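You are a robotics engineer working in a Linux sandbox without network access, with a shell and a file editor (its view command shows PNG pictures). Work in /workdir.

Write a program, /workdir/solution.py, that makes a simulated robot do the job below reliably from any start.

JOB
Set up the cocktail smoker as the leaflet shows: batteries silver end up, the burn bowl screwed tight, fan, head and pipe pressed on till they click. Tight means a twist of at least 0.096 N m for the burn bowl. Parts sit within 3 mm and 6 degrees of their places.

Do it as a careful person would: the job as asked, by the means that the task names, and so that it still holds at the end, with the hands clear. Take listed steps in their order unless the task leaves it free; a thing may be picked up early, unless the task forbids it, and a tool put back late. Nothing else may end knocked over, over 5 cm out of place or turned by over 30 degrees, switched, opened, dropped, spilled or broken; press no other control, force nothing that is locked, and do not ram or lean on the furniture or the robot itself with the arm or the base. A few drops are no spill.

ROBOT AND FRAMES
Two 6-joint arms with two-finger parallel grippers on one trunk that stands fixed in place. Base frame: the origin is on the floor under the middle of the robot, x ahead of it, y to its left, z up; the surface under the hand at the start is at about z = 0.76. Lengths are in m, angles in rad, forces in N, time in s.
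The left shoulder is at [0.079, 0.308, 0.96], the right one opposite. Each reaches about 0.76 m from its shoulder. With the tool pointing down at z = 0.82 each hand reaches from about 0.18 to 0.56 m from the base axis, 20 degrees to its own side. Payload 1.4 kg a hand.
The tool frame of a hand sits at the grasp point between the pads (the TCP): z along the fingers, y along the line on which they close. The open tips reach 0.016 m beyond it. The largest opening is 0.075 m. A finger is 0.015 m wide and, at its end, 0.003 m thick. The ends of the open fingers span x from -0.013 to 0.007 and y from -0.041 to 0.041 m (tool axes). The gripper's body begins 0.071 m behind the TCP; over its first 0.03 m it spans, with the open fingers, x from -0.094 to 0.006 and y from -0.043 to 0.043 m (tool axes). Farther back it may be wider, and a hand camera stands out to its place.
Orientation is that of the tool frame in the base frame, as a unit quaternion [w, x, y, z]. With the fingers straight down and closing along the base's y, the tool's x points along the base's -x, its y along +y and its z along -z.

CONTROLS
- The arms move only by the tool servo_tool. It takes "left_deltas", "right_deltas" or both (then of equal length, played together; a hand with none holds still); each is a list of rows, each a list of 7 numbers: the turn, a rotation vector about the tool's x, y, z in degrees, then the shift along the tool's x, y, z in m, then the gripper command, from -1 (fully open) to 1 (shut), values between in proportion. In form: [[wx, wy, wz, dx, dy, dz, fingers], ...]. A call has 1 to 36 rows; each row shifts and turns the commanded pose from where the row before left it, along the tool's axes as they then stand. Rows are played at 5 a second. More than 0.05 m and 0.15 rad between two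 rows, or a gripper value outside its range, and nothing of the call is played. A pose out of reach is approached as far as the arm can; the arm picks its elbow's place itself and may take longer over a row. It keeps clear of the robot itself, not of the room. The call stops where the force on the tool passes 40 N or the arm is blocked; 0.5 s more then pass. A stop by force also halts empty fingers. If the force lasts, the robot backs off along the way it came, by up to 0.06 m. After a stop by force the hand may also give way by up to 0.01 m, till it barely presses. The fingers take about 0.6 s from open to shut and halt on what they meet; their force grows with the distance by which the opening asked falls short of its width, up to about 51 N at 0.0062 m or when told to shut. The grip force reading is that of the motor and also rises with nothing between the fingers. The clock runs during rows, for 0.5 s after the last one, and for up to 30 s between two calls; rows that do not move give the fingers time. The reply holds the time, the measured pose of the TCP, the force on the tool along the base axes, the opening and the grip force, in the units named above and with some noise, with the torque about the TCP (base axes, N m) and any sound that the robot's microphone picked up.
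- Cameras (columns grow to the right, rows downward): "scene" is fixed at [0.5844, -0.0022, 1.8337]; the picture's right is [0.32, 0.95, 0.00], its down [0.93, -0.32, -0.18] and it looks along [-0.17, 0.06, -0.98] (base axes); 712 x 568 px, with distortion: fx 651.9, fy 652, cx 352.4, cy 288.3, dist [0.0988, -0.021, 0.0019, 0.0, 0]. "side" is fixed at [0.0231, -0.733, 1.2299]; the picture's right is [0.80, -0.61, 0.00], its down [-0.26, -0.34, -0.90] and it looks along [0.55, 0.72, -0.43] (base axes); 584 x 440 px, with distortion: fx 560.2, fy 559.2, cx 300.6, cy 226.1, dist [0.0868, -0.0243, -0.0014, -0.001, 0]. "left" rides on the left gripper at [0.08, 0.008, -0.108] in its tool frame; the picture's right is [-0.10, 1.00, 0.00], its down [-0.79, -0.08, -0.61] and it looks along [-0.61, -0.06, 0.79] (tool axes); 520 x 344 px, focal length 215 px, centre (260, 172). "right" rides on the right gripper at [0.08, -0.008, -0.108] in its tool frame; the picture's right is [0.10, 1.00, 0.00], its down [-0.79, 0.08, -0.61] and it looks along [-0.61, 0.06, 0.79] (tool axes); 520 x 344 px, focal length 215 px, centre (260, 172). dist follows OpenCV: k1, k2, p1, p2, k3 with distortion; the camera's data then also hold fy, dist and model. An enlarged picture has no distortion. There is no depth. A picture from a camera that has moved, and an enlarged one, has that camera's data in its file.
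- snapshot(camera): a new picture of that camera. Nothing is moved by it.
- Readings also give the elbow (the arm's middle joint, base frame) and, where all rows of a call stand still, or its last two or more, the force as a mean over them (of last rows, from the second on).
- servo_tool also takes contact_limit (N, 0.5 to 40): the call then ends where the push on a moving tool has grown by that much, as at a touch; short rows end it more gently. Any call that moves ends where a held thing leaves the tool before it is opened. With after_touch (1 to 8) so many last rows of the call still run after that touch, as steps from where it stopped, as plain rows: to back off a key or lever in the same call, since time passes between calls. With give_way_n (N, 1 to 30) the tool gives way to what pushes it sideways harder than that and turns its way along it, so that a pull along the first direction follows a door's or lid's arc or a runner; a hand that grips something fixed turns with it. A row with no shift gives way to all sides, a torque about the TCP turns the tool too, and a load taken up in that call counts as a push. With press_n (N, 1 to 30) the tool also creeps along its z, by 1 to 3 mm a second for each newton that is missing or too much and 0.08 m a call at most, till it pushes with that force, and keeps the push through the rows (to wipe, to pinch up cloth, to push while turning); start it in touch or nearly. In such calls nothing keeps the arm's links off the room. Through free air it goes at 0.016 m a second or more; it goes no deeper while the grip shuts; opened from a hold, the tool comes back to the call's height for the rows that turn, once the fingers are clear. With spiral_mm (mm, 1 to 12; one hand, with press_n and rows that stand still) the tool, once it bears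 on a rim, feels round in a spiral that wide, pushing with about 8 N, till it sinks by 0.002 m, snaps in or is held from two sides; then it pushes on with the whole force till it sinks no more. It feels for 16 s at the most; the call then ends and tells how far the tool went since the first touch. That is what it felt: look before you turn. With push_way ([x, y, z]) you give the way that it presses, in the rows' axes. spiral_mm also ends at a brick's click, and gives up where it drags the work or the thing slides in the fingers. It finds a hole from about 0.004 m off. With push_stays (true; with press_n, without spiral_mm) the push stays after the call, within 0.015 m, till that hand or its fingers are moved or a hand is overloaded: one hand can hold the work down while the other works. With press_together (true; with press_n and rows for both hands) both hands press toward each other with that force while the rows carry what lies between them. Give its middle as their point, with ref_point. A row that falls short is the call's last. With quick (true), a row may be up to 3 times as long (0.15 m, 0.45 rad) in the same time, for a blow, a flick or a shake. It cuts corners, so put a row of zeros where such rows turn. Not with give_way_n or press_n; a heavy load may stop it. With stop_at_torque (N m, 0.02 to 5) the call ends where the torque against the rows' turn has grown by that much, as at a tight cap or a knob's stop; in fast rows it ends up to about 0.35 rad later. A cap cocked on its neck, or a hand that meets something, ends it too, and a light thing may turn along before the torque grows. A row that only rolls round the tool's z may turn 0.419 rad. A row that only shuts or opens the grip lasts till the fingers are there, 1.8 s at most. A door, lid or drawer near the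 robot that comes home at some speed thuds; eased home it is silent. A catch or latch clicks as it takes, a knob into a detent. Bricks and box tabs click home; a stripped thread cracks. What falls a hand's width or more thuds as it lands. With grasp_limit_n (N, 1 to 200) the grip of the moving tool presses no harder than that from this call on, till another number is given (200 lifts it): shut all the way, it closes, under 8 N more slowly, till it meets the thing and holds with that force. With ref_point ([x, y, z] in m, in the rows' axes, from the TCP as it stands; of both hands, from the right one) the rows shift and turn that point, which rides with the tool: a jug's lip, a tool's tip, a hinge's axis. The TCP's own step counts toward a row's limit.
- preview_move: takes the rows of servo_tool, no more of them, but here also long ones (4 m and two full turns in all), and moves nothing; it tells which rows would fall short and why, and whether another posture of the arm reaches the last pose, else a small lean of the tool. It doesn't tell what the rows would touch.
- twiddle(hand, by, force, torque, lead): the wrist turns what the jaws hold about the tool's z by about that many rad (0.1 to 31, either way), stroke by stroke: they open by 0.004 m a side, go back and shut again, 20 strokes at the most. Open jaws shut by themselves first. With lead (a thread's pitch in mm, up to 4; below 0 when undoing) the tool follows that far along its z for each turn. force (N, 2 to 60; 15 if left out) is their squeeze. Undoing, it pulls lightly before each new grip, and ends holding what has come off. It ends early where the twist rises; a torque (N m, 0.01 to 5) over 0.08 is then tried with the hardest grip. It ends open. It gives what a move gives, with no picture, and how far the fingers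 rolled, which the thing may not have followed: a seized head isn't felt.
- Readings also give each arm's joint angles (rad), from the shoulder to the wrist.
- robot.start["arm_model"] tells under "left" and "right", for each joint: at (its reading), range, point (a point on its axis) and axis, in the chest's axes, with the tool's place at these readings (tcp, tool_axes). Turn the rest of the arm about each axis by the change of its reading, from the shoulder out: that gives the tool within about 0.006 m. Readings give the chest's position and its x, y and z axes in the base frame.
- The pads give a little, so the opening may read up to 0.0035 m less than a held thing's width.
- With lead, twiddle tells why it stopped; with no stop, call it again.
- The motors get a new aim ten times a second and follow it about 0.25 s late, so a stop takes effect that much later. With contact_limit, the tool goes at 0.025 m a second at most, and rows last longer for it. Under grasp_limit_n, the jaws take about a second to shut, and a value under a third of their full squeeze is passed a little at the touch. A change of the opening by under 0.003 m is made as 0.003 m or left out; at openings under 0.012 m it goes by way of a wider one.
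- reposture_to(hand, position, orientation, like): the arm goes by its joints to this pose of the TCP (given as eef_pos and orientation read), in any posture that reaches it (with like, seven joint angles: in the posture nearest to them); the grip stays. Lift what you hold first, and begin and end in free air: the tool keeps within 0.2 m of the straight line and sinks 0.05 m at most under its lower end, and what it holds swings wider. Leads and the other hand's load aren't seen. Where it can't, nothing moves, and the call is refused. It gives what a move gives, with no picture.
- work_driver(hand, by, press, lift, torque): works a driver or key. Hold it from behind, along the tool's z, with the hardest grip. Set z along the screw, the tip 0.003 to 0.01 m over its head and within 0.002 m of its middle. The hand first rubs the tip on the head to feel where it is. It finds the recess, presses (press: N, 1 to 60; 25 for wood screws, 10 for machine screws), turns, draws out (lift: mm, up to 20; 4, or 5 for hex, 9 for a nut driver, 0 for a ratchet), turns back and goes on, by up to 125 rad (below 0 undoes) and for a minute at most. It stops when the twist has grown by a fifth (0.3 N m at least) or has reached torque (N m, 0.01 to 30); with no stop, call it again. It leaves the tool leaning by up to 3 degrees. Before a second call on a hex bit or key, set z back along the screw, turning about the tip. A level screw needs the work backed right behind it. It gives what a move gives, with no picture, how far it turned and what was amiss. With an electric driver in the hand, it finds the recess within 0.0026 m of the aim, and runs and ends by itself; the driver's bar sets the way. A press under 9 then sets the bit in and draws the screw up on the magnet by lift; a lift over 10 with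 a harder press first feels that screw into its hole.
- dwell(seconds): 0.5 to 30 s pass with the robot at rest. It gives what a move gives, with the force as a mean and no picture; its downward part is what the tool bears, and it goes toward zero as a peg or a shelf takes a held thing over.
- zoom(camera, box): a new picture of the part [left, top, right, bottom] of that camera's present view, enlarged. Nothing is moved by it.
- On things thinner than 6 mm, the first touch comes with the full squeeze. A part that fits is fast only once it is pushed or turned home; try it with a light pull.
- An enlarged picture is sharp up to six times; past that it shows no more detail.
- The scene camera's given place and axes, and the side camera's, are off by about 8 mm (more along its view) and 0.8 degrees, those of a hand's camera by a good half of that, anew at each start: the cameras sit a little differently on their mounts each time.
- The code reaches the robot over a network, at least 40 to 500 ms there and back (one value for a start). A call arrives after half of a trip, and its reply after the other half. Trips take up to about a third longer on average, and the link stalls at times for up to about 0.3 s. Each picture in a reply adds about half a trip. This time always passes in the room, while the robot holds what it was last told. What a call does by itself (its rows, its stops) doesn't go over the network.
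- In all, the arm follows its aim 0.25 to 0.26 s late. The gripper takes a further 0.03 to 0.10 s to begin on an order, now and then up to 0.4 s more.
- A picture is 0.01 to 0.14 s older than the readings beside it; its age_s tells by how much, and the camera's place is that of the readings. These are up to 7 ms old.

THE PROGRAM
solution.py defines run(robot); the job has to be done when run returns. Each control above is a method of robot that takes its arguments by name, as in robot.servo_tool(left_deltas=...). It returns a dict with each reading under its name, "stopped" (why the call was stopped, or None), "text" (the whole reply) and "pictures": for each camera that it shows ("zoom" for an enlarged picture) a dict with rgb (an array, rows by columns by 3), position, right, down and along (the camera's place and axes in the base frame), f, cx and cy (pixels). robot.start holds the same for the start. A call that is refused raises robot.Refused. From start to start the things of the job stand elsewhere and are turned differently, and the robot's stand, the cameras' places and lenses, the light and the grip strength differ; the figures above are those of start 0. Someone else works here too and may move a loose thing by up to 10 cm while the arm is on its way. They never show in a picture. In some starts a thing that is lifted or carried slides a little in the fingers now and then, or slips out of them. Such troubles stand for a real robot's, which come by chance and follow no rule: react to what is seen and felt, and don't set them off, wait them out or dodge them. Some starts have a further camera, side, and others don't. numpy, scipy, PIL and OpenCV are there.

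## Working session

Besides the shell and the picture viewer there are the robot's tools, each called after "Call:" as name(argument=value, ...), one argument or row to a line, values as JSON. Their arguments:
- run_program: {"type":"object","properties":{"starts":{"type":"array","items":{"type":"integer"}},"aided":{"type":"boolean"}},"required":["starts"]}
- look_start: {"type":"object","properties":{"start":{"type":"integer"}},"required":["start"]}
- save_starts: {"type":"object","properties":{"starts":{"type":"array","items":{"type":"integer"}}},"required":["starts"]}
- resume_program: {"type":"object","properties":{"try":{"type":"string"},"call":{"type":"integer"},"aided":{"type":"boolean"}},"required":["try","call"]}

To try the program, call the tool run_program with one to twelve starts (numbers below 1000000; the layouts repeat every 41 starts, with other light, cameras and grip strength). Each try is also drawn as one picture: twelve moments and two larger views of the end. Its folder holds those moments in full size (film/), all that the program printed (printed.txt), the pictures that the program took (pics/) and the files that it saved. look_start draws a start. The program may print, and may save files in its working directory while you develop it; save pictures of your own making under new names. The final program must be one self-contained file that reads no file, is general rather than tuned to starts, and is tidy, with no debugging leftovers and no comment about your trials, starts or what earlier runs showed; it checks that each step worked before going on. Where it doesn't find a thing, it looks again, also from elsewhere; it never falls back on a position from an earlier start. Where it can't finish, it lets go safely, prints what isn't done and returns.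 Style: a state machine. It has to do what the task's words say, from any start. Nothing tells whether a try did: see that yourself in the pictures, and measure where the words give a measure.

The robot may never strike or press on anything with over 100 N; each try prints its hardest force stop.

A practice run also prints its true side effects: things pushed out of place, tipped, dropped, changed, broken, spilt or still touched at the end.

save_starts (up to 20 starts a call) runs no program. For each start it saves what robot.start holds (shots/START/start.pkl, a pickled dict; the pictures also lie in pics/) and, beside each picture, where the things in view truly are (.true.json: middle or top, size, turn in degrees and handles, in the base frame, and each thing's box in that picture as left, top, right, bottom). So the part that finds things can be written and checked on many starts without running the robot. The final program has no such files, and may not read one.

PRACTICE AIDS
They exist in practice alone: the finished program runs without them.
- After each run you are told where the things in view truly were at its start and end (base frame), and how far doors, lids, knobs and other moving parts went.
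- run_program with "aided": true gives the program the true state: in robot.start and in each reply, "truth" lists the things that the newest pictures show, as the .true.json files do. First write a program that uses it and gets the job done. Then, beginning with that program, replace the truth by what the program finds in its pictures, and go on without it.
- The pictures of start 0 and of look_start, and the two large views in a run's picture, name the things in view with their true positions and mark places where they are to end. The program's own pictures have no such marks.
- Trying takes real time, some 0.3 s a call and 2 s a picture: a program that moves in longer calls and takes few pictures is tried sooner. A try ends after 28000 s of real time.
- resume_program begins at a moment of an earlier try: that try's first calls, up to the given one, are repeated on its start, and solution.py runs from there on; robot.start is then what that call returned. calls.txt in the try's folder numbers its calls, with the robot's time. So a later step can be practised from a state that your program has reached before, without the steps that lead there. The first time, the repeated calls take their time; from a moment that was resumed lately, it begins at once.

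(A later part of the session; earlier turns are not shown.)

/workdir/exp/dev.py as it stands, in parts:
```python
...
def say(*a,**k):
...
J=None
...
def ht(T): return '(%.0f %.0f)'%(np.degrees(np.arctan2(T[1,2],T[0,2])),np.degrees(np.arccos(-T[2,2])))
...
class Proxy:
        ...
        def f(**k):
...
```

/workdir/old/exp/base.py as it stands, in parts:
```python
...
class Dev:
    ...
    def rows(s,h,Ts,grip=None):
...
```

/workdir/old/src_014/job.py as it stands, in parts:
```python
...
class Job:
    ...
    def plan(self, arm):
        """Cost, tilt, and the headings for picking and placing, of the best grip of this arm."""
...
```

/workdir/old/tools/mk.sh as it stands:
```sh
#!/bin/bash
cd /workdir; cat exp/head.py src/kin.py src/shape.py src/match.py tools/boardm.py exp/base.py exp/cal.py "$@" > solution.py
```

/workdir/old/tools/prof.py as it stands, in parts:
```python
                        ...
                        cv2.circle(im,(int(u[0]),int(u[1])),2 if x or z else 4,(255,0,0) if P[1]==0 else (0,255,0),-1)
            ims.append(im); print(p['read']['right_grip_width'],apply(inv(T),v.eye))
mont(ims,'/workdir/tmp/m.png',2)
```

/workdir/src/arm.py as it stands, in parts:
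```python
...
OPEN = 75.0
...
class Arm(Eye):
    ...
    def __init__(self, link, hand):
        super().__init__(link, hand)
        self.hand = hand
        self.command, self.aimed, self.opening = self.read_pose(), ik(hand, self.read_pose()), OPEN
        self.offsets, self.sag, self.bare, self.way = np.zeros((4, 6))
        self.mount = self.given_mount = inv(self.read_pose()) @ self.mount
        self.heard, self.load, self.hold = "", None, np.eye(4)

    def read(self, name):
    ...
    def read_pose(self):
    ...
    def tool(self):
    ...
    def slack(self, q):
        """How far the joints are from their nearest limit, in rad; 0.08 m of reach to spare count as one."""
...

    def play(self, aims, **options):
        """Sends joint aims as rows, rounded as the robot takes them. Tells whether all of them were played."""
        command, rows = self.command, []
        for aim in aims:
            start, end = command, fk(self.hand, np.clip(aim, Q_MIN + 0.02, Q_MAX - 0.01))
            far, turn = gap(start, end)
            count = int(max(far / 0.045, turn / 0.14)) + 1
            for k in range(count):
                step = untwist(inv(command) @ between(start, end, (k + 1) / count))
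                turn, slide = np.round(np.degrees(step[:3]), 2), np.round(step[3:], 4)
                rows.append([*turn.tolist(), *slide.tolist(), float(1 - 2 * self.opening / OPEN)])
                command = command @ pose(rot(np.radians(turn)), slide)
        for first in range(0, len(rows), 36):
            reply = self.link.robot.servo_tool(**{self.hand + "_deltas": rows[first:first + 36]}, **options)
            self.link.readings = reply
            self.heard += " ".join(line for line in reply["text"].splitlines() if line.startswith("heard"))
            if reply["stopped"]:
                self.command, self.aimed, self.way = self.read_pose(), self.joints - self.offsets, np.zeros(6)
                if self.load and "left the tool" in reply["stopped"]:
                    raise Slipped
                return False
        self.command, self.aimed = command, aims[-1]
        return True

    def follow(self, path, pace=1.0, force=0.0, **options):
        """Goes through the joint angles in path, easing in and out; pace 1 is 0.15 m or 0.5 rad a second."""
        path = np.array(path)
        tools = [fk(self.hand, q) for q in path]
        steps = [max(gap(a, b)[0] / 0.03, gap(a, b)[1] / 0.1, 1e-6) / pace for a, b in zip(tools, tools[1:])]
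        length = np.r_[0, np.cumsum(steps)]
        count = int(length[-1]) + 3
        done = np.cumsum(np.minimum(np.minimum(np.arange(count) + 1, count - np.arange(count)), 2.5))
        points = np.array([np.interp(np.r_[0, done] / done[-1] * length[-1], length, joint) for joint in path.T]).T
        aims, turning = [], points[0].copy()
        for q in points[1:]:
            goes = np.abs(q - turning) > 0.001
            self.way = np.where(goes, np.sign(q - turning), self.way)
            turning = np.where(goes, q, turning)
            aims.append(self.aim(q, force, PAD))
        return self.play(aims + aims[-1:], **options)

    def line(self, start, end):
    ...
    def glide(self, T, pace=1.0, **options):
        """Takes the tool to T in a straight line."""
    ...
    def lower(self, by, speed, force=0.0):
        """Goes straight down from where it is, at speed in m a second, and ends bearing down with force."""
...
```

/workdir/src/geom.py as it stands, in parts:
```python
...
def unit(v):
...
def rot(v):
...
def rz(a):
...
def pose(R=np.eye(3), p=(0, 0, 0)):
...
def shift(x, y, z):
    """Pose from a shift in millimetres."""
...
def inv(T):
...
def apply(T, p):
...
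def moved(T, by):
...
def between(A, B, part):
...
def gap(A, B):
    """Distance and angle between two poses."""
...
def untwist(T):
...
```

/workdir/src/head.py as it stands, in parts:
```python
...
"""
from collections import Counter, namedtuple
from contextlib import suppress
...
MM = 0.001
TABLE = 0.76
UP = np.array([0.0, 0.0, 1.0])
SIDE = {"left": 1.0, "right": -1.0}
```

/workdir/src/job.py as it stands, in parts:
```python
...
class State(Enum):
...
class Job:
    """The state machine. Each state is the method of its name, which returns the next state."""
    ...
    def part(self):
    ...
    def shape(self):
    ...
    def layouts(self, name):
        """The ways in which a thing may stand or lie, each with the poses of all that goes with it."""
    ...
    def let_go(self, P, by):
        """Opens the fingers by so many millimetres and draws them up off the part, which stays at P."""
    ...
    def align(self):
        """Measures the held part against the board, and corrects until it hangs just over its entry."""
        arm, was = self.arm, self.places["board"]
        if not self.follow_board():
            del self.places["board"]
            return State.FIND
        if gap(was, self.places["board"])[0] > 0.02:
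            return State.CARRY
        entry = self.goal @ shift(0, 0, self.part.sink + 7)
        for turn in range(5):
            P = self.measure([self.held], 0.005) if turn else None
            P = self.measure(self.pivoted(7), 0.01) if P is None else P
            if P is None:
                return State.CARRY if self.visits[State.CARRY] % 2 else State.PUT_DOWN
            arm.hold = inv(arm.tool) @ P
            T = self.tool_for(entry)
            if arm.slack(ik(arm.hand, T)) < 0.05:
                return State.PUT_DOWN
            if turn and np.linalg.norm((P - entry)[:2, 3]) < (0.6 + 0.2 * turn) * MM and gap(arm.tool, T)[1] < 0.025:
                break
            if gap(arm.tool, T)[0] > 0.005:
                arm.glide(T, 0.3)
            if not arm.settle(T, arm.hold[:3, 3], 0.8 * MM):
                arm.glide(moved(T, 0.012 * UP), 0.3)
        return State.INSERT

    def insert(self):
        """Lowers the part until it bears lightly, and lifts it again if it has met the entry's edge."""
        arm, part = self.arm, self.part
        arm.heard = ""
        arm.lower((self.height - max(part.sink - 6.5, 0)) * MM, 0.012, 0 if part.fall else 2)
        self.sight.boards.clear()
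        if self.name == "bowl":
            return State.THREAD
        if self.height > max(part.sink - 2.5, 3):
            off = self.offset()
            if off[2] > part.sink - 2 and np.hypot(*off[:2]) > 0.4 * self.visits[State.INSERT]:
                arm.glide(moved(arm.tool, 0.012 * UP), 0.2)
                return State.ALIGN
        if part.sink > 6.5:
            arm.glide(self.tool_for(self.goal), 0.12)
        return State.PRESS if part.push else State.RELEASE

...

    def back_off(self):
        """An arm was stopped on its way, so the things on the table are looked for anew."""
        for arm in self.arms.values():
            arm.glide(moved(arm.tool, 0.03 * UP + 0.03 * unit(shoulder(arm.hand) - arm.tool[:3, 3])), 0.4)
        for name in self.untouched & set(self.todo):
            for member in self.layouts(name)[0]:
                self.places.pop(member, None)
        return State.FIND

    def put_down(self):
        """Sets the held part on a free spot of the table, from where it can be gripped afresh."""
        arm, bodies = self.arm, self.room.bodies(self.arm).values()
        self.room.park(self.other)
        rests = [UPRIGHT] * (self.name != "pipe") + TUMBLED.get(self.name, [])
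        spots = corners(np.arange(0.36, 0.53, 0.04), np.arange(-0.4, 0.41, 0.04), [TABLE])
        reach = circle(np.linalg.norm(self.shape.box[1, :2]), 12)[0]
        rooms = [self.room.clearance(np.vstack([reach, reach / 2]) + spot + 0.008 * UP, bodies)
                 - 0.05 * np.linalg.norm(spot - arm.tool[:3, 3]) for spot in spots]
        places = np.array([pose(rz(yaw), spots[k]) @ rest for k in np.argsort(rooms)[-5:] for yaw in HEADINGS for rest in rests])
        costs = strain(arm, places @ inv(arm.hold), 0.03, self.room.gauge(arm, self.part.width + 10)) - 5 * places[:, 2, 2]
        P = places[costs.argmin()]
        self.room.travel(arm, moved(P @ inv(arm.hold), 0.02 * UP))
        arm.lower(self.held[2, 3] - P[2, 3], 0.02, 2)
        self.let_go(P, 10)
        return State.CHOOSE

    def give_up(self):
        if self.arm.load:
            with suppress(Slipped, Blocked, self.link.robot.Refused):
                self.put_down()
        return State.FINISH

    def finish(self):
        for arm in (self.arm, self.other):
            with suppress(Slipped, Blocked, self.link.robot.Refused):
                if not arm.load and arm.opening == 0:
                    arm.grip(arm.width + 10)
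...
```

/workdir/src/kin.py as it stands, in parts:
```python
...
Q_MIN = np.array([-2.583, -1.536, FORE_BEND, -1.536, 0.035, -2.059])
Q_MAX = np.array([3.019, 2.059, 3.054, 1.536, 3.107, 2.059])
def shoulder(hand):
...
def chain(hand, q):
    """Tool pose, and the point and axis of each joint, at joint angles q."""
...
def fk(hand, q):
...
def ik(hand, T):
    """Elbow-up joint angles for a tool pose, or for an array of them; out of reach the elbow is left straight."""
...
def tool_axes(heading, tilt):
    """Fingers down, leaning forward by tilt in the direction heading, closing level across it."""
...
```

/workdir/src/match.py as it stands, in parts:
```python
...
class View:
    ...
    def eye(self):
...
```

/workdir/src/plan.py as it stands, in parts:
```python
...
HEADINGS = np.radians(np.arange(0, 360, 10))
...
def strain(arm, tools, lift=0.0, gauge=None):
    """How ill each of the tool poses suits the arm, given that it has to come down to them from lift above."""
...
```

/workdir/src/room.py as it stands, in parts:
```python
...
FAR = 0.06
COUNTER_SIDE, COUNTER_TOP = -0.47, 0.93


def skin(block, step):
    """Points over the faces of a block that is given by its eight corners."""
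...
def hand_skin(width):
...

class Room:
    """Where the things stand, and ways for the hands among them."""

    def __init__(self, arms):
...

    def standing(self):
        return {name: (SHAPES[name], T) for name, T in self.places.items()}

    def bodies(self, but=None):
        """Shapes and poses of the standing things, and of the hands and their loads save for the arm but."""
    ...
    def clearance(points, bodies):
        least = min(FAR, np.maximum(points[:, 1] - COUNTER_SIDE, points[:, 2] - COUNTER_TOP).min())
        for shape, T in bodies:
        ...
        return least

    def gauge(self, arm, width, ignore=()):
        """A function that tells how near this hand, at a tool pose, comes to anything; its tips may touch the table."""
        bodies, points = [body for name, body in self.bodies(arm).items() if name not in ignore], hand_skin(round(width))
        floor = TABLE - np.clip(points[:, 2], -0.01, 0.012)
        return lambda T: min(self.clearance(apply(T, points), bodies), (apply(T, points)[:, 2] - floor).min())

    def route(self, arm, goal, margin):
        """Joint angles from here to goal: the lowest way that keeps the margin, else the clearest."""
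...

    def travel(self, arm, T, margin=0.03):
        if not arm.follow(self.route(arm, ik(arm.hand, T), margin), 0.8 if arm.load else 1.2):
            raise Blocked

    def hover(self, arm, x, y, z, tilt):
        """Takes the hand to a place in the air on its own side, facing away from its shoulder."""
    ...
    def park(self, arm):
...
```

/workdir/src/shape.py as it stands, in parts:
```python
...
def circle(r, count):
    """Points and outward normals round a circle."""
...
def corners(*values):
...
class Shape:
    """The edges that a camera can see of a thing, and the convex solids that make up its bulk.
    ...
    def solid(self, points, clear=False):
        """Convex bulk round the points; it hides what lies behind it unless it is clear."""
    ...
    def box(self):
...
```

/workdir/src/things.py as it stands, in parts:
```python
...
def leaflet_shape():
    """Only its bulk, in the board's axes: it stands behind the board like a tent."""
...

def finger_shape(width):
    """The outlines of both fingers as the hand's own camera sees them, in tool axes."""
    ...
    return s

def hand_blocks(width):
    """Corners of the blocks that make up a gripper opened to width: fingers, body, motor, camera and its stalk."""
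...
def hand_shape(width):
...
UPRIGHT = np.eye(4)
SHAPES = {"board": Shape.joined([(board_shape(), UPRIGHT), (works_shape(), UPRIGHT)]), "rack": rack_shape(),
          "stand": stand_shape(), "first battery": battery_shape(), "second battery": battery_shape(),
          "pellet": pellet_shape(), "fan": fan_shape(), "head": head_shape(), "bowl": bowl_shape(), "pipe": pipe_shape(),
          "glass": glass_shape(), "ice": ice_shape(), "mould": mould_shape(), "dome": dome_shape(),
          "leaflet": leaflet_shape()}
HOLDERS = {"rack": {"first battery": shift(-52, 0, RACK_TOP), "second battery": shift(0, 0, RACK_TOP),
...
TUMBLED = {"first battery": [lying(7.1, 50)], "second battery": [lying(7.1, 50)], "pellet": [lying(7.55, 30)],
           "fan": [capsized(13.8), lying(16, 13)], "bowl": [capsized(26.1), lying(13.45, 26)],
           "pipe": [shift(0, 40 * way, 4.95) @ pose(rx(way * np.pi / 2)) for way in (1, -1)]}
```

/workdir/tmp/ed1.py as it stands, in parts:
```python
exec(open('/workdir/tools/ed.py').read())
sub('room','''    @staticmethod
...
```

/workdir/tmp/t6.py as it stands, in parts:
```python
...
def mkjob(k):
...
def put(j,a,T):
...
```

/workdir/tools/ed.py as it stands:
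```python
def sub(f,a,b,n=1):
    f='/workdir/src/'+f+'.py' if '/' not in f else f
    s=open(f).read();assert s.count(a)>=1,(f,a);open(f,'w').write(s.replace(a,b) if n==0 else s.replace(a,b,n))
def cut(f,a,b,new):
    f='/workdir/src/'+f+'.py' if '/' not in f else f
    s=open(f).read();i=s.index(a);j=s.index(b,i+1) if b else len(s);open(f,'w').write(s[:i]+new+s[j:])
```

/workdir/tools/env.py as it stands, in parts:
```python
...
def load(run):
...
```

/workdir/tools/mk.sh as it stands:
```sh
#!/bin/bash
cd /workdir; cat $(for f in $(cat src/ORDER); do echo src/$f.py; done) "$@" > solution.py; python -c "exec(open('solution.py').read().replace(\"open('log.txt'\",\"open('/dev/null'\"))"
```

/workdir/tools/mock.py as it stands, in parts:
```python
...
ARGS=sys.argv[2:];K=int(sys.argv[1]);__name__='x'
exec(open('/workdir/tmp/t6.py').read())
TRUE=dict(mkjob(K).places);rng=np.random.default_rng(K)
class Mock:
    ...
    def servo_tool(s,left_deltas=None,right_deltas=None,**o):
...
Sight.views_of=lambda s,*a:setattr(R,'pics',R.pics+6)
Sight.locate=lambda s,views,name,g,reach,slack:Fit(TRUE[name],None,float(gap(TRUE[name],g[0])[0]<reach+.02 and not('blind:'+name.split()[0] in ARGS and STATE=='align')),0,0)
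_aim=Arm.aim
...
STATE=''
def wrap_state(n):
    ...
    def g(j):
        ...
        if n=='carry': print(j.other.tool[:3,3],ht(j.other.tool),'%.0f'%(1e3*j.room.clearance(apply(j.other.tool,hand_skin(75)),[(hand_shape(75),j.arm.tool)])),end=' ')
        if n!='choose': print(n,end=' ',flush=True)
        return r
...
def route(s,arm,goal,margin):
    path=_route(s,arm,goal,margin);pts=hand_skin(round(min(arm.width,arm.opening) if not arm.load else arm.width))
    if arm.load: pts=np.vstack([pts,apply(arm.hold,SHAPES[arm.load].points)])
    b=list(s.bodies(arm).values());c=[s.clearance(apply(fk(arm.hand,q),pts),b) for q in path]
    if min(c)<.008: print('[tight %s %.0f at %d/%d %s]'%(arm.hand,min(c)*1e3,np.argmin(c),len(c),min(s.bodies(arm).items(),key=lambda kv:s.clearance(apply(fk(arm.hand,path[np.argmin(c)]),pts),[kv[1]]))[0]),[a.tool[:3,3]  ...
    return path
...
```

View /workdir/tmp/a.png

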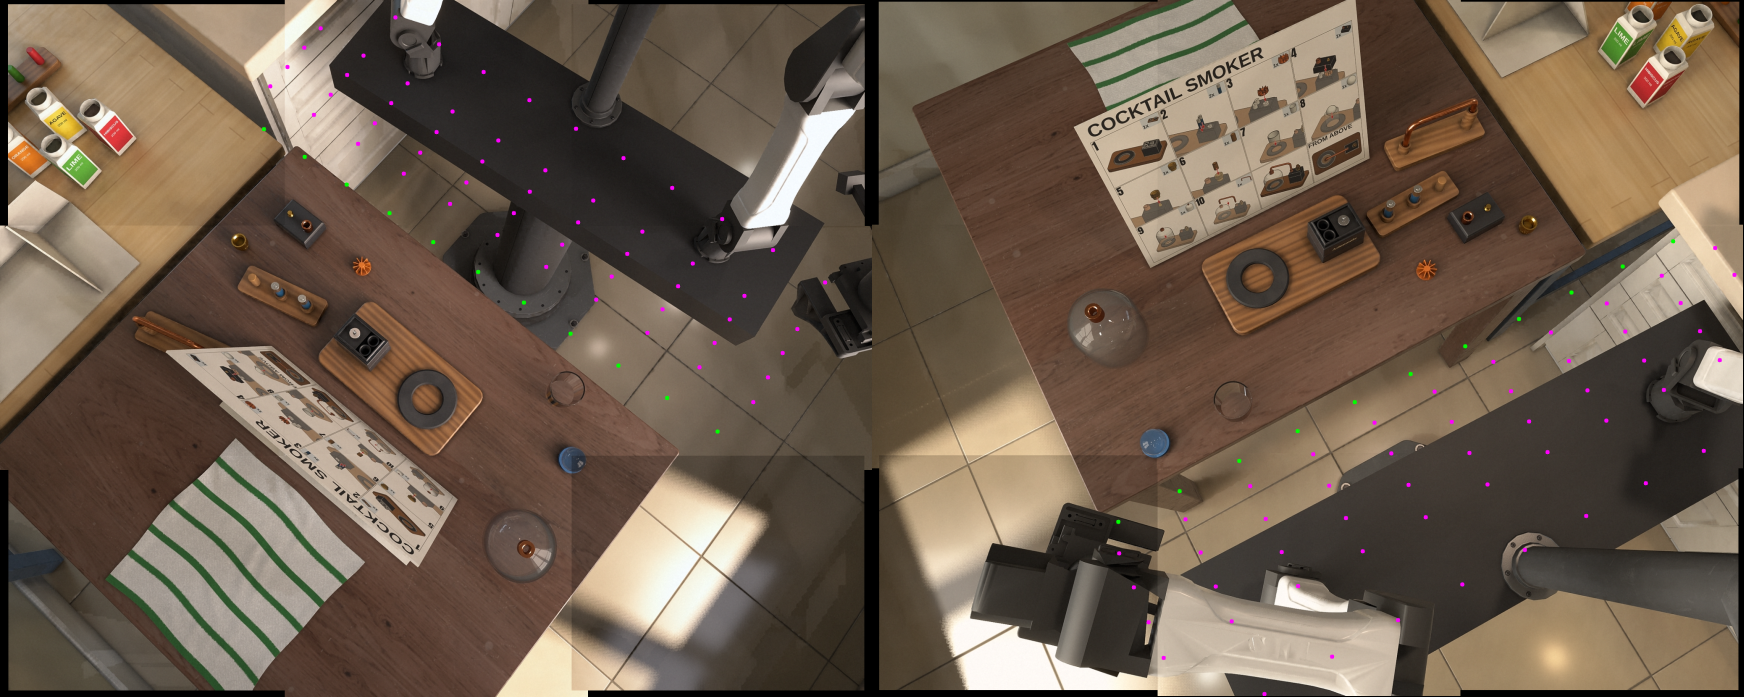

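```bash
cd /workdir && cat > exp/e30.py <<'EOF'
def run(robot):
    import re
    j=Job(Proxy(robot));rng=np.random.default_rng(0);out=[]
    L,R=j.arms['left'],j.arms['right']
    def prev(arm,goal):
        qs=np.linspace(arm.aimed,goal,37)[1:];c=arm.command;rows=[]
        for q in qs:
            T=fk(arm.hand,q);s=untwist(inv(c)@T);c=T;rows.append([*np.degrees(s[:3]).tolist(),*s[3:].tolist(),float(1-2*arm.opening/OPEN)])
        t=robot.preview_move(**{arm.hand+'_deltas':rows})['text']
        out.append((arm.hand,qs,(L if arm is R else R).joints,t))
        if len(out)%25==1: say(t)
    for a in (L,R): a.opening=24.;j.room.park(a)
    j.room.hover(R,.35,.25,1.,.4)
    n=0
    while n<70:
        T=pose(tool_axes(rng.uniform(-1,2),rng.uniform(.6,1.5))@rz(rng.uniform(-2,2)),[rng.uniform(.3,.45),rng.uniform(-.4,.05),.765]);q=ik('right',T)
        if R.slack(q)>.1: prev(R,q);n+=1
    j.room.hover(L,.3,.28,1.,.4)
    for k in range(10):
        while 1:
            T=pose(tool_axes(rng.uniform(-.3,2),rng.uniform(.4,1.2))@rz(rng.uniform(-2,2)),[.33,rng.uniform(-.04,.02),.97])
            if R.slack(ik('right',T))>.3: break
        j.room.travel(R,T);n=0
        while n<12:
            T=pose(tool_axes(rng.uniform(-2,.3),rng.uniform(.4,1.2))@rz(rng.uniform(-2,2)),[rng.uniform(.27,.38),rng.uniform(-.1,-.03),rng.uniform(.92,1.02)]);q=ik('left',T)
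            if L.slack(q)>.15: prev(L,q);n+=1
    pickle.dump(out,open('data.pkl','wb'))
EOF
tools/mk.sh exp/dev.py exp/e30.py
```

```text
(no output)
```

Call:
run_program(
  starts=[4],
  aided=true,
)

```text
start 4: the program ran to its end; ended at 89 s after 204 calls; force stops 0; side effects: none; picture: runs/024_start4/film.png
truly, at the start (base frame, m): battery middle [0.529, -0.101, 0.799], turned -87.0 degrees; battery middle [0.532, -0.153, 0.799], turned -87.0 degrees; oak pellet middle [0.535, -0.205, 0.789], turned -87.0 degrees; rocks glass middle [0.355, 0.265, 0.792], turned -88.0 degrees; ice ball middle [0.36, 0.401, 0.783], turned -88.0 degrees; smoke dome middle [0.55, 0.388, 0.825], turned -66.0 degrees; fan wheel middle [0.418, -0.115, 0.767], turned -49.0 degrees; smoker head middle [0.46, -0.233, 0.782], turned -87.0 degrees; burn bowl middle [0.408, -0.302, 0.773], turned -88.0 degrees; smoke pipe middle [0.622, -0.246, 0.815], turned 86.0 degrees; saucer middle [0.233, -0.778, 0.93], turned -179.0 degrees; smoker board middle [0.528, 0.08, 0.806], turned -89.0 degrees; ice mould middle [0.36, 0.401, 0.765], turned -88.0 degrees; hibiscus bottle middle [0.542, -0.648, 0.793], turned 4.0 degrees; top left island unit drawer middle [-0.008, -0.711, 0.783], slid to 0.0 (shut 0.0, open 0.475); leaflet middle [0.704, 0.082, 0.905], turned -88.0 degrees
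truly, at the end (base frame, m): battery middle [0.529, -0.101, 0.799], turned -87.0 degrees; battery middle [0.532, -0.153, 0.799], turned -87.0 degrees; oak pellet middle [0.535, -0.205, 0.789], turned -87.0 degrees; rocks glass middle [0.355, 0.265, 0.792], turned -88.0 degrees; ice ball middle [0.36, 0.401, 0.783], turned -88.0 degrees; smoke dome middle [0.55, 0.388, 0.825], turned -66.0 degrees; fan wheel middle [0.418, -0.115, 0.767], turned -49.0 degrees; smoker head middle [0.46, -0.233, 0.782], turned -87.0 degrees; burn bowl middle [0.408, -0.302, 0.773], turned -88.0 degrees; smoke pipe middle [0.622, -0.246, 0.815], turned 86.0 degrees; ice mould middle [0.36, 0.401, 0.765], turned -88.0 degrees; smoker board middle [0.528, 0.08, 0.806], turned -89.0 degrees; parts holder middle [0.532, -0.153, 0.774], turned -87.0 degrees; leaflet middle [0.704, 0.082, 0.905], turned -88.0 degrees; parts holder middle [0.622, -0.247, 0.791], turned -94.0 degrees
truly, parts that move: top left island unit drawer slides from 0 (shut) to 475 (open) mm: 0 at the start, 0 to 0 on the way, 0 at the end
```

```bash
cd /workdir; cut -c1-700 runs/024_start4/log.txt | head -30
```

```text
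right hand would fall short: row 36 (row 36: the arm would meet the robot's body; short by 0.003 m and 0.017 rad; no clear posture reaches the last pose from here; it does with the tool turned by [-0.227, 0.122, -0.052] rad about the base axes)
every row is in reach
every row is in reach
every row is in reach
every row is in reach
left hand would fall short: row 34, 35, 36 (row 34: the arm would meet the other arm; short by 0.007 m and 0.017 rad; no clear posture reaches the last pose from here; it does with the tool turned by [-0.454, 0.07, -0.262] rad about the base axes)
every row is in reach
every row is in reach
```

```bash
cd /workdir && cat > tmp/t8.py <<'EOF'
exec(open('/workdir/tools/env.py').read())
import re
D=pickle.load(open('runs/024_start4/data.pkl','rb'))
def segd(a,b):
    A=np.vstack([np.linspace(p,q,12) for p,q in zip(a,a[1:])]);B=np.vstack([np.linspace(p,q,12) for p,q in zip(b,b[1:])]);return np.linalg.norm(A[:,None]-B,axis=2).min()
def plate(p): return np.hypot(np.maximum(p[...,0]-.17,0),np.maximum(p[...,2]-.835,0))
def feats(h,q,qo):
    T,pts,_=chain(h,q)
    if h=='right': return 'p4 %s p5 %s d %s skin %.0f'%(pts[3]*1e3,pts[4]*1e3,plate(pts[3:5])*1e3,1e3*plate(apply(T,hand_skin(24))).min()),plate(pts[3:5]).min()
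    To,po,_=chain('right',qo)
    blocks=hand_blocks(24);ds=[]
    for b in blocks:
        ds.append([min(Room.clearance(apply(A,skin(b,6)*MM),[(hand_shape(24),B)]) for A,B in [pair]) for pair in ((T,To),(To,T))])
    ds=np.array(ds);c=ds.min()
    return 'hands %.0f blocks %s links %.0f'%(c*1e3,ds.argmin(0),1e3*segd(pts[2:5],po[2:5])),c
ok={'left':[],'right':[]}
for h,qs,qo,t in D:
    m=re.search(r'\(row (\d+): ([^;]*)',t)
    if m: k=int(m[1])-1;print(h,k,m[2][-22:],feats(h,qs[k-1],qo)[0],'->',feats(h,qs[k],qo)[0][-32:])
    else: ok[h].append(min((feats(h,q,qo) for q in qs[[-1,-4]]),key=lambda f:f[1]))
for h in ok:
    print('OK',*[f[0] for f in sorted(ok[h],key=lambda f:f[1])[:14]],sep='\n  ')
EOF
python tmp/t8.py
```

```text
right 35  meet the robot's body p4 [ 164.29 -154.12  919.53] p5 [ 196.03 -109.73  869.54] d [84.53 43.25] skin 0 ->   867.04] d [81.33 36.81] skin 0
right 35  meet the robot's body p4 [ 248.79 -162.73  981.7 ] p5 [ 283.05 -137.82  921.02] d [166.52 142.06] skin 0 -> 916.29] d [159.77 135.22] skin 0
right 35  meet the robot's body p4 [ 212.74 -145.18  868.99] p5 [ 248.3  -109.13  815.03] d [54.6 78.3] skin 18 ->  810.27] d [45.19 70.23] skin 11
right 31  meet the robot's body p4 [ 172.8  -163.81  908.96] p5 [ 203.   -127.34  852.09] d [74.01 37.16] skin 0 ->   849.18] d [70.58 28.05] skin 0
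right 34  meet the robot's body p4 [ 252.29 -381.93  993.61] p5 [ 272.81 -390.67  923.05] d [178.68 135.36] skin 0 -> 918.41] d [172.04 127.84] skin 0
right 32  meet the robot's body p4 [177.91 -88.62 904.62] p5 [206.27 -37.77 858.95] d [70.07 43.46] skin 0 -> 6 853.4 ] d [63.12 32.2 ] skin 0
left 34 uld meet the other arm hands -19 blocks [ 3 10] links 131 -> nds -15 blocks [ 3 10] links 131
left 31 uld meet the other arm hands -12 blocks [ 2 10] links 128 -> nds -18 blocks [ 8 10] links 122
left 30 uld meet the other arm hands -19 blocks [7 8] links 138 -> hands -21 blocks [8 3] links 129
left 32 uld meet the other arm hands -19 blocks [7 8] links 138 -> hands -19 blocks [8 9] links 130
left 32 uld meet the other arm hands -19 blocks [8 3] links 140 -> hands -19 blocks [9 2] links 133
left 33 uld meet the other arm hands -19 blocks [7 8] links 125 -> hands -19 blocks [8 8] links 117
left 34 uld meet the other arm hands -28 blocks [8 8] links 134 -> hands -30 blocks [8 8] links 127
left 23 uld meet the other arm hands -11 blocks [8 8] links 146 -> hands -16 blocks [7 8] links 135
left 26 uld meet the other arm hands -17 blocks [8 8] links 147 -> hands -19 blocks [7 8] links 137
left 34 uld meet the other arm hands -17 blocks [6 8] links 177 -> hands -19 blocks [6 8] links 169
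left 33 uld meet the other arm hands -18 blocks [6 8] links 160 -> hands -19 blocks [7 3] links 152
left 34 uld meet the other arm hands -19 blocks [6 8] links 162 -> hands -19 blocks [5 9] links 153
left 29 uld meet the other arm hands -16 blocks [8 3] links 126 -> hands -19 blocks [8 3] links 112
left 35 uld meet the other arm hands -20 blocks [8 8] links 116 -> hands -26 blocks [8 8] links 104
left 31 uld meet the other arm hands -19 blocks [8 8] links 135 -> hands -19 blocks [8 8] links 125
left 29 uld meet the other arm hands -23 blocks [8 8] links 141 -> hands -27 blocks [8 9] links 132
left 29 uld meet the other arm hands -24 blocks [9 8] links 122 -> hands -30 blocks [9 8] links 110
left 30 uld meet the other arm hands -19 blocks [8 3] links 128 -> hands -19 blocks [8 3] links 116
left 22 uld meet the other arm hands -19 blocks [8 8] links 135 -> hands -19 blocks [8 8] links 125
left 35 uld meet the other arm hands -19 blocks [8 3] links 166 -> hands -19 blocks [8 2] links 162
left 26 uld meet the other arm hands -19 blocks [8 3] links 139 -> hands -19 blocks [8 3] links 134
left 27 uld meet the other arm hands -9 blocks [6 8] links 145 -> hands -13 blocks [6 8] links 140
left 27 uld meet the other arm hands -19 blocks [7 8] links 152 -> hands -19 blocks [6 8] links 143
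left 26 uld meet the other arm hands -19 blocks [8 3] links 140 -> hands -19 blocks [7 8] links 131
left 30 uld meet the other arm hands -22 blocks [8 8] links 146 -> hands -28 blocks [8 8] links 138
left 26 uld meet the other arm hands -18 blocks [7 8] links 151 -> hands -19 blocks [7 8] links 141
left 31 uld meet the other arm hands -19 blocks [3 3] links 169 -> hands -19 blocks [8 2] links 164
left 30 uld meet the other arm hands -18 blocks [6 8] links 172 -> hands -19 blocks [7 8] links 162
left 24 uld meet the other arm hands -16 blocks [8 8] links 150 -> hands -19 blocks [8 8] links 138
left 26 uld meet the other arm hands -20 blocks [9 8] links 147 -> hands -24 blocks [9 8] links 136
left 33 uld meet the other arm hands -19 blocks [8 8] links 166 -> hands -19 blocks [7 8] links 157
left 24 uld meet the other arm hands -19 blocks [8 8] links 148 -> hands -19 blocks [8 3] links 139
left 34 uld meet the other arm hands -19 blocks [3 8] links 140 -> hands -19 blocks [8 8] links 136
left 32 uld meet the other arm hands -19 blocks [6 8] links 168 -> hands -19 blocks [7 8] links 162
left 20 uld meet the other arm hands -19 blocks [8 8] links 136 -> hands -19 blocks [8 8] links 126
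left 28 uld meet the other arm hands -11 blocks [8 8] links 141 -> hands -17 blocks [9 8] links 135
left 21 uld meet the other arm hands 7 blocks [8 8] links 131 -> hands 4 blocks [8 8] links 118
left 27 uld meet the other arm hands -13 blocks [8 8] links 147 -> hands -19 blocks [8 8] links 139
left 23 uld meet the other arm hands -11 blocks [8 8] links 140 -> hands -19 blocks [8 9] links 129
left 35 uld meet the other arm hands -21 blocks [8 8] links 144 -> hands -26 blocks [8 8] links 137
left 32 uld meet the other arm hands -10 blocks [8 1] links 192 -> hands -13 blocks [3 2] links 188
left 27 uld meet the other arm hands -19 blocks [8 8] links 147 -> hands -23 blocks [8 8] links 135
left 31 uld meet the other arm hands -19 blocks [8 8] links 138 -> hands -26 blocks [8 7] links 128
left 27 uld meet the other arm hands -18 blocks [8 6] links 150 -> hands -18 blocks [9 7] links 140
left 33 uld meet the other arm hands -19 blocks [9 6] links 139 -> hands -22 blocks [9 8] links 130
left 35 uld meet the other arm hands -21 blocks [8 8] links 132 -> nds -25 blocks [11  8] links 124
left 31 uld meet the other arm hands -33 blocks [10  6] links 157 -> nds -30 blocks [10  6] links 149
left 31 uld meet the other arm hands -29 blocks [8 7] links 114 -> hands -34 blocks [8 8] links 106
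left 31 uld meet the other arm hands -19 blocks [8 3] links 156 -> hands -19 blocks [8 8] links 152
left 21 uld meet the other arm hands -7 blocks [9 8] links 140 -> hands -19 blocks [9 8] links 128
left 27 uld meet the other arm hands -19 blocks [9 8] links 143 -> hands -26 blocks [9 8] links 134
left 34 uld meet the other arm hands -7 blocks [0 8] links 131 -> hands -4 blocks [0 8] links 128
left 35 uld meet the other arm hands -6 blocks [10 11] links 105 -> hands -6 blocks [10 11] links 95
left 26 uld meet the other arm hands -17 blocks [9 2] links 136 -> hands -20 blocks [9 8] links 129
left 28 uld meet the other arm hands -17 blocks [9 7] links 112 -> nds -17 blocks [11  7] links 107
left 28 uld meet the other arm hands -19 blocks [11  6] links 149 -> nds -19 blocks [11  8] links 143
left 35 uld meet the other arm hands -21 blocks [8 8] links 154 -> hands -23 blocks [7 8] links 149
left 28 uld meet the other arm hands -21 blocks [9 8] links 117 -> hands -24 blocks [9 8] links 111
left 23 uld meet the other arm hands -19 blocks [8 8] links 129 -> hands -19 blocks [8 8] links 122
left 22 uld meet the other arm hands -14 blocks [9 8] links 132 -> hands -21 blocks [9 8] links 123
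left 24 uld meet the other arm hands -20 blocks [9 8] links 129 -> hands -26 blocks [9 8] links 121
left 27 uld meet the other arm hands -19 blocks [8 8] links 127 -> hands -19 blocks [7 8] links 120
OK
  hands -37 blocks [10  6] links 160
  hands -28 blocks [8 8] links 124
  hands -26 blocks [8 8] links 148
  hands -25 blocks [8 8] links 127
  hands -22 blocks [8 8] links 132
  hands -21 blocks [ 9 10] links 130
  hands -21 blocks [8 8] links 141
  hands -19 blocks [7 8] links 153
  hands -19 blocks [7 3] links 144
  hands -19 blocks [3 8] links 147
  hands -19 blocks [0 8] links 148
  hands -19 blocks [8 6] links 168
  hands -19 blocks [11  8] links 111
  hands -19 blocks [7 8] links 145
OK
  p4 [200.7   98.88 956.08] p5 [197.18  88.91 882.84] d [124.92  55.03] skin 0
  p4 [242.51 140.9  904.7 ] p5 [226.58 102.43 843.53] d [100.58  57.22] skin 0
  p4 [ 169.33 -173.12  917.36] p5 [ 209.87 -126.07  877.13] d [82.36 58.  ] skin 9
  p4 [ 183.6  -163.39  901.92] p5 [ 225.28 -117.31  861.72] d [68.28 61.4 ] skin 0
  p4 [ 187.57 -153.42  913.53] p5 [ 224.06 -111.49  864.67] d [80.47 61.66] skin 14
  p4 [ 175.28 -162.51  931.71] p5 [ 212.39 -118.25  885.45] d [96.85 65.89] skin 15
  p4 [ 173.78 -218.5   928.7 ] p5 [ 219.88 -185.48  881.16] d [93.78 67.96] skin 16
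  p4 [ 180.7  -173.73  917.16] p5 [ 223.61 -128.84  876.92] d [82.85 68.05] skin 14
  p4 [ 209.03 -175.92  893.98] p5 [ 260.02 -133.47  861.21] d [70.73 93.76] skin 36
  p4 [217.15 -16.12 966.2 ] p5 [222.72  -6.07 893.1 ] d [139.42  78.45] skin 0
  p4 [ 239.53 -185.94  904.73] p5 [ 289.95 -153.91  861.06] d [ 98.47 122.75] skin 55
  p4 [ 201.95 -191.14  967.53] p5 [ 236.97 -164.29  908.12] d [136.32  99.15] skin 0
  p4 [ 211.28 -260.89  934.03] p5 [ 261.57 -247.89  881.34] d [107.29 102.63] skin 51
  p4 [ 249.25 -268.    904.72] p5 [ 303.75 -258.79  855.51] d [105.55 135.31] skin 73
```

```bash
cd /workdir && sed -n '/def solid/,/^    def /p;/def box/,/^    def /p' src/shape.py; cat > tmp/t8.py <<'EOF'
__name__='x'
exec(open('/workdir/tmp/t6.py').read())
c=pickle.load(open('runs/023_start4/ck_646.pkl','rb'));j=mkjob(4);j.places.clear();j.places.update(c['places'])
p=c['job']['plan'][2];M,G=p[5],p[6];R,L=j.arms['right'],j.arms['left']
R.load,R.hold='pipe',c['arms']['right']['hold'];put(j,R,M@inv(R.hold));j.link.readings['right_grip_width']=.009
for w in (75,24):
  for back in (0,30,60,100,140):
    T=M@G@shift(0,0,-back);print(w,back,'%.2f'%L.slack(ik('left',T)),{n:round(1e3*j.room.clearance(apply(T,hand_skin(w)),[b])) for n,b in j.room.bodies(L).items() if n in('pipe','right','dome')})
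path=j.room.route(L,ik('left',M@G@shift(0,0,-60)),.015)
print([round(1e3*j.room.clearance(apply(fk('left',q),hand_skin(75)),list(j.room.bodies(L).values()))) for q in path][::2],max(fk('left',q)[2,3] for q in path))
path=np.linspace(L.joints,path[-1],50)
for w in (75,24):print([round(1e3*j.room.clearance(apply(fk('left',q),hand_skin(w)),list(j.room.bodies(L).values()))) for q in path])
EOF
python tmp/t8.py
```

```text
    def solid(self, points, clear=False):
        """Convex bulk round the points; it hides what lies behind it unless it is clear."""
        self.bulk.append(np.asarray(points, float))
        if not clear:
            self.opaque.append(hull(points))

    def prism(self, points, at, z0, z1, clear=False):
    def box(self):
        return np.array([self.points.min(0), self.points.max(0)])

    @cached_property
    def middle(self):
75 0 0.46 {'dome': 60, 'right': 31, 'pipe': 21}
75 30 0.41 {'dome': 60, 'right': 24, 'pipe': 35}
75 60 0.25 {'dome': 60, 'right': 33, 'pipe': 56}
75 100 0.05 {'dome': 60, 'right': 40, 'pipe': 60}
75 140 -0.15 {'dome': 60, 'right': 60, 'pipe': 60}
24 0 0.46 {'dome': 60, 'right': 31, 'pipe': 5}
24 30 0.41 {'dome': 60, 'right': 38, 'pipe': 17}
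24 60 0.25 {'dome': 60, 'right': 42, 'pipe': 37}
24 100 0.05 {'dome': 60, 'right': 48, 'pipe': 60}
24 140 -0.15 {'dome': 60, 'right': 57, 'pipe': 60}
[60, 60, 60, 60, 60, 60, 60, 60, 60, 60, 60, 60, 60, 60, 60, 60, 60, 60, 60, 60, 60, 60, 60, 60, 60, 60, 60, 60, 60, 60, 60, 60, 60, 60, 60, 60, 60, 60, 60, 44, 39, 32, 21, 20, 26, 36, 48, 60, 59, 53, 48, 42, 34, 27, 20, 20, 21, 19, 20, 14, 15, 23, 30] 1.293763499575903
[60, 60, 60, 60, 60, 60, 60, 60, 60, 60, 60, 60, 60, 60, 60, 60, 60, 60, 60, 60, 60, 60, 60, 60, 60, 60, 60, 60, 60, 60, 60, 60, 60, 58, 47, 40, 31, 23, 14, 7, 6, 5, 10, 7, 2, -1, 0, 17, 33, 33]
[60, 60, 60, 60, 60, 60, 60, 60, 60, 60, 60, 60, 60, 60, 60, 60, 60, 60, 60, 60, 60, 60, 60, 60, 60, 60, 60, 60, 60, 60, 60, 60, 60, 58, 47, 40, 35, 27, 19, 20, 20, 21, 22, 22, 20, 16, 16, 18, 26, 37]
```

```bash
cd /workdir && cat > tmp/e.py <<'EOF'
exec(open('tools/ed.py').read())
sub('head','from collections import','import re\nfrom collections import')
cut('arm','    def play(self','    def follow(','''    def play(self, aims, **options):
        """Sends joint aims as rows, rounded as the robot takes them. Tells whether all of them were played."""
        commands, rows = [self.command], []
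        for aim in aims:
            start, end = commands[-1], fk(self.hand, np.clip(aim, Q_MIN + 0.02, Q_MAX - 0.01))
            far, turn = gap(start, end)
            count = int(max(far / 0.045, turn / 0.14)) + 1
            for k in range(count):
                step = untwist(inv(commands[-1]) @ between(start, end, (k + 1) / count))
                turn, slide = np.round(np.degrees(step[:3]), 2), np.round(step[3:], 4)
                rows.append([*turn.tolist(), *slide.tolist(), float(1 - 2 * self.opening / OPEN)])
                commands.append(commands[-1] @ pose(rot(np.radians(turn)), slide))
        for first in range(0, len(rows), 36):
            reply = self.link.robot.servo_tool(**{self.hand + "_deltas": rows[first:first + 36]}, **options)
            self.link.readings = reply
            self.heard += " ".join(line for line in reply["text"].splitlines() if line.startswith("heard"))
            short = re.search(r"out of reach.*?row (\\d+)", reply["text"])
            if reply["stopped"] or short:
                self.command, self.way, self.adrift = self.read_pose(), np.zeros(6), not reply["stopped"]
                if self.adrift and gap(*commands[first + int(short[1]) - 1:][:2])[0] < 0.008:
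                    self.command = commands[first + int(short[1]) - 1]
                self.aimed = ik(self.hand, self.command)
                if self.load and "left the tool" in (reply["stopped"] or ""):
                    raise Slipped
                return False
        self.command, self.aimed = commands[-1], aims[-1]
        return True

    def anchor(self):
        """A row that fell short leaves the commanded pose unsure; after a free move it follows from the readings."""
        if self.adrift:
            self.aimed, self.adrift = self.aim(self.joints), False
            self.command = fk(self.hand, self.aimed)

''')
sub('arm','self.heard, self.load, self.hold = "", None, np.eye(4)','self.heard, self.load, self.hold, self.adrift = "", None, np.eye(4), False')
sub('room','COUNTER_SIDE, COUNTER_TOP = -0.47, 0.93\n','''DETOURS = ((0, 0, 0), (0.04, 0, 0), (0.08, 0, 0), (0.08, 0.05, 0), (0.02, 0, 0.08), (0.12, 0.03, 0), (0.12, 0.09, 0),
           (0.08, 0.03, 0.1), (0.17, 0.07, 0), (0.22, 0.12, 0))    # up, toward the shoulder, to the arm's own side
''')
sub('things','def finger_shape(','''def fixtures_shape():
    """Bulk of the robot's base plate and of what stands to the right of the table, in the base frame."""
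    s = Shape()
    for block in (((-200, 190), (-480, 480), (0, 855)), ((-500, 350), (-900, -470), (0, 930)),
                  ((350, 1200), (-900, -540), (0, 930))):
        s.solid(corners(*block), clear=True)
    return s


def finger_shape(''')
sub('things','"leaflet": leaflet_shape()}','"leaflet": leaflet_shape(), "fixtures": fixtures_shape()}')
sub('room','for name, T in self.places.items()}','for name, T in {"fixtures": UPRIGHT, **self.places}.items()}')
sub('room','least = min(FAR, np.maximum(points[:, 1] - COUNTER_SIDE, points[:, 2] - COUNTER_TOP).min())','least = FAR')
sub('room','''class Room:''','''def headroom(points, tools):
    """How far the points of a hand are from coming too near the table, at a tool pose or at each of several."""
    return (tools[..., 2, :3] @ points.T + tools[..., 2, 3:] - TABLE + np.clip(points[:, 2], -0.01, 0.012)).min(-1)


class Room:''')
cut('room','        floor = TABLE - np.clip','    def travel(','''        return lambda T: min(self.clearance(apply(T, points), bodies), headroom(points, T))

    def route(self, arm, goal, margin):
        """Joint angles from here to goal: the shortest way that keeps the margin, else the clearest."""
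        points = hand_skin(round(max(arm.width, 0) if arm.load else arm.opening))
        if arm.load:
            points = np.vstack([points, apply(arm.hold, SHAPES[arm.load].points)])
        bodies = list(self.bodies(arm).values())

        def room_at(T):
            return min(self.clearance(apply(T, points), bodies), apply(T, points)[:, 2].min() - TABLE)

        def waypoint(q, lift, back, aside):
            T = fk(arm.hand, q)
            inward = unit((shoulder(arm.hand) - T[:3, 3]) * [1, 1, 0]) * min(back, max(T[0, 3] - 0.3, 0))
            T = moved(T, inward + [0, aside * SIDE[arm.hand], max(min(end[2, 3] for end in ends) + lift - T[2, 3], 0)])
            return np.clip(ik(arm.hand, T), np.minimum(Q_MIN + arm.offsets + [0.1, 0.1, 0.5, 0.1, 0.1, 0.1], q),
                           np.maximum(Q_MAX + arm.offsets - 0.08, q))

        ends = [fk(arm.hand, q) for q in (arm.joints, goal)]
        tight = [(T, room_at(T) - 0.002) for T in ends]
        routes = []
        for detour in DETOURS:
            stops = [arm.joints, waypoint(arm.joints, *detour), waypoint(goal, *detour), goal]
            path = np.vstack([np.linspace(a, b, int(np.abs(b - a).max() / 0.04) + 2) for a, b in zip(stops, stops[1:])])
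            spare = min(room_at(T) - min(margin, *(room + 0.2 * gap(T, end)[0] for end, room in tight))
                        for T in (fk(arm.hand, q) for q in path))
            if spare >= 0:
                return path
            routes.append((spare - 0.03 * sum(detour), path))
        return max(routes, key=lambda route: route[0])[1]

''')
sub('room','''            raise Blocked
''','''            raise Blocked
        arm.anchor()
''')
sub('job','if self.height > max(part.sink - 2.5, 3):','if part.sink and self.height > max(part.sink - 2.5, 3):')
sub('job','''            if turn and np.linalg.norm((P - entry)[:2, 3]) < (0.6 + 0.2 * turn) * MM and gap(arm.tool, T)[1] < 0.025:
''','''            near = np.linalg.norm((P - entry)[:2, 3]) < (0.25 + 0.14 * self.part.play + 0.2 * turn) * MM
            if turn and near and gap(arm.tool, T)[1] < 0.01 * self.part.play:
''')
cut('job','    def back_off(self):','    def give_up(self):','''    def back_off(self):
        """An arm was stopped on its way, so the things on the table are looked for anew, and other grips are tried."""
        for arm in self.arms.values():
            arm.glide(moved(arm.tool, 0.03 * UP + 0.03 * unit(shoulder(arm.hand) - arm.tool[:3, 3])), 0.4)
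        if self.arm.load and self.visits[State.BACK_OFF] % 2 == 0:
            return State.PUT_DOWN
        if self.plan.arm:
            self.failed.append(self.plan.pick)
        for name in self.untouched & set(self.todo):
            for member in self.layouts(name)[0]:
                self.places.pop(member, None)
        return State.FIND

    def put_down(self):
        """Sets the held part on a free spot of the table, from where it can be gripped afresh."""
        self.room.park(self.other)
        arm, bodies, width = self.arm, self.room.bodies(self.arm).values(), round(self.part.width + 10)
        rests = [UPRIGHT] * (self.name != "pipe") + TUMBLED.get(self.name, [])
        radius = np.linalg.norm(self.shape.box[1, :2])
        spots, rim = corners(np.arange(0.36 + radius, 0.6, 0.03), np.arange(-0.36, 0.37, 0.04), [TABLE]), circle(radius, 12)[0]
        rooms = [min(self.room.clearance(np.vstack([rim, rim / 2]) + spot + 0.008 * UP, bodies), 0.045)
                 - 0.05 * np.linalg.norm(spot - arm.tool[:3, 3]) for spot in spots]
        spots = spots[np.argsort(rooms)[::-self.visits[State.PUT_DOWN]][:8]]
        places = np.array([pose(rz(yaw), spot) @ rest for spot, yaw, rest in product(spots, HEADINGS, rests)])
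        drops = np.maximum(0.006 - headroom(hand_skin(width), places @ inv(arm.hold)), 0)
        tools = moved(places @ inv(arm.hold), drops[:, None] * UP)
        costs = strain(arm, tools, 0.03, self.room.gauge(arm, width)) + 300 * drops - 5 * places[:, 2, 2]
        best = costs.argmin()
        if costs[best] == np.inf:
            raise Blocked
        self.room.travel(arm, moved(tools[best], 0.02 * UP))
        arm.lower(arm.tool[2, 3] - tools[best, 2, 3], 0.02, 2)
        self.let_go(places[best], 10)
        return State.CHOOSE

''')
sub('/workdir/tools/mock.py',"    if min(c)<.008:","    if max(fk(arm.hand,q)[2,3] for q in path)>1.16: print('[high %.2f]'%max(fk(arm.hand,q)[2,3] for q in path),end=' ')\n    if min(c)<.008:")
sub('/workdir/tools/mock.py',"and STATE=='align'))","and STATE=='align') and not('miss' in ARGS and STATE=='hand_over' and not J.visits[State.PUT_DOWN]))")
sub('/workdir/tools/mock.py',"        if n!='choose': print","        if n=='put_down': print(TRUE[j.name][:3,3],ht(j.arm.tool),end=' ')\n        if n!='choose': print")
sub('/workdir/tools/mock.py',"min(arm.width,arm.opening) if not","arm.opening if not")
EOF
python tmp/e.py; (for k in 0 1 2 3; do python tools/mock.py $k from:pipe miss; done) > tmp/m3.txt 2>&1 & python tools/mock.py 4 miss; wait; cat tmp/m3.txt
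```

```text
find calibrate 
first battery t=13 ('right', '5.3', '(23 35)', '(41 35)') None: approach grasp [0.39 0.14 0.93] (-45 25) 60 carry align insert press release check 
second battery t=68 ('right', '5.2', '(23 30)', '(21 30)') None: approach grasp [tight right 7 at 29/30 first battery] [array([0.39, 0.14, 0.93]), array([ 0.53, -0.16,  0.86])] [0.39 0.14 0.93] (-45 25) 40 carry align insert press release check 
fan t=119 ('right', '4.2', '(41 30)', '(61 30)') None: approach grasp [0.39 0.14 0.93] (-45 25) 60 carry align insert press release check 
head t=154 ('right', '5.0', '(23 35)', '(21 35)') None: approach grasp [0.39 0.14 0.93] (-45 25) 41 carry align insert press release check 
bowl t=191 ('right', '2.9', '(2 30)', '(31 30)') None: approach grasp [0.39 0.14 0.93] (-45 25) 60 carry align insert thread screw screw screw screw screw screw screw screw screw tighten tighten tighten release check 
pellet t=358 ('right', '4.2', '(3 30)', '(31 30)') None: approach grasp [0.39 0.14 0.93] (-45 25) 60 carry align insert press release check 
glass t=395 ('left', '1.8', '(2 15)', '(-19 15)') None: approach grasp [ 0.41 -0.01  0.9 ] (58 45) 60 carry align insert release check 
ice t=429 ('left', '2.2', '(22 15)', '(-19 15)') None: approach grasp [ 0.41 -0.01  0.9 ] (58 45) 60 carry align insert release check 
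dome t=460 ('left', '2.5', '(24 25)', '(-19 25)') None: approach grasp [ 0.41 -0.01  0.9 ] (58 45) 60 carry align insert release check 
pipe t=496 ('right', '12.1', '(34 25)', '(1 40)') ('(89 60)', '(12 49)'): approach grasp hand_over [tight left -79 at 0/62 fixtures] [array([ 0.31, -0.04,  0.69]), array([ 0.33, -0.03,  1.  ])] [0.51 0.35 0.81] (44 71) put_down 
pipe t=566 ('left', '12.4', '(-30 30)', '(24 42)') ('(-105 60)', '(70 72)'): approach lost find 
pipe t=576 ('left', '12.4', '(-30 30)', '(24 42)') ('(-105 60)', '(70 72)'): approach grasp hand_over [0.31 0.18 0.99] (-25 45) 54 carry align insert press release check The smoker is set up.
finish 647.199999999999 230 cpu 44.91001844406128

pipe t=6 ('right', '14.7', '(41 36)', '(-4 50)') ('(-6 66)', '(-105 26)'): approach grasp hand_over [0.43 0.32 0.8 ] (58 73) put_down 
pipe t=66 ('left', '10.8', '(0 30)', '(-4 50)') ('(-94 64)', '(75 69)'): approach grasp hand_over [0.36 0.17 0.99] (-46 45) 31 carry align insert press release check The smoker is set up.
finish 138.8 25 cpu 13.346248865127563

pipe t=7 ('right', '13.4', '(-9 50)', '(-26 42)') ('(106 42)', '(-41 53)'): approach grasp hand_over [0.44 0.3  0.76] (60 40) put_down 
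pipe t=76 ('left', '10.9', '(-30 30)', '(-3 50)') ('(-94 64)', '(75 69)'): approach grasp hand_over [0.37 0.16 0.99] (-45 45) 31 carry align insert press release check The smoker is set up.
finish 149.4 25 cpu 12.338057041168213

pipe t=8 ('right', '16.4', '(15 61)', '(5 30)') ('(-4 62)', '(-109 64)'): approach grasp hand_over [ 0.49 -0.34  0.77] (2 33) put_down [tight right 8 at 0/22 fixtures] [array([0.18, 0.44, 1.08]), array([ 0.4 , -0.35,  0.79])] 
pipe t=59 ('right', '16.0', '(-60 30)', '(-68 31)') ('(-15 60)', '(-115 60)'): approach grasp hand_over [0.28 0.05 1.02] (-15 60) 60 carry align insert press release check The smoker is set up.
finish 141.79999999999998 25 cpu 13.968244314193726

pipe t=6 ('right', '10.9', '(-8 52)', '(-5 50)') ('(101 52)', '(-60 50)'): approach grasp hand_over [0.49 0.21 0.74] (43 42) put_down 
pipe t=78 ('left', '10.3', '(-70 20)', '(-5 40)') ('(-102 61)', '(70 67)'): approach grasp hand_over [0.34 0.12 0.99] (-32 45) 36 carry align insert press release check The smoker is set up.
finish 152.00000000000003 25 cpu 11.98908805847168
```

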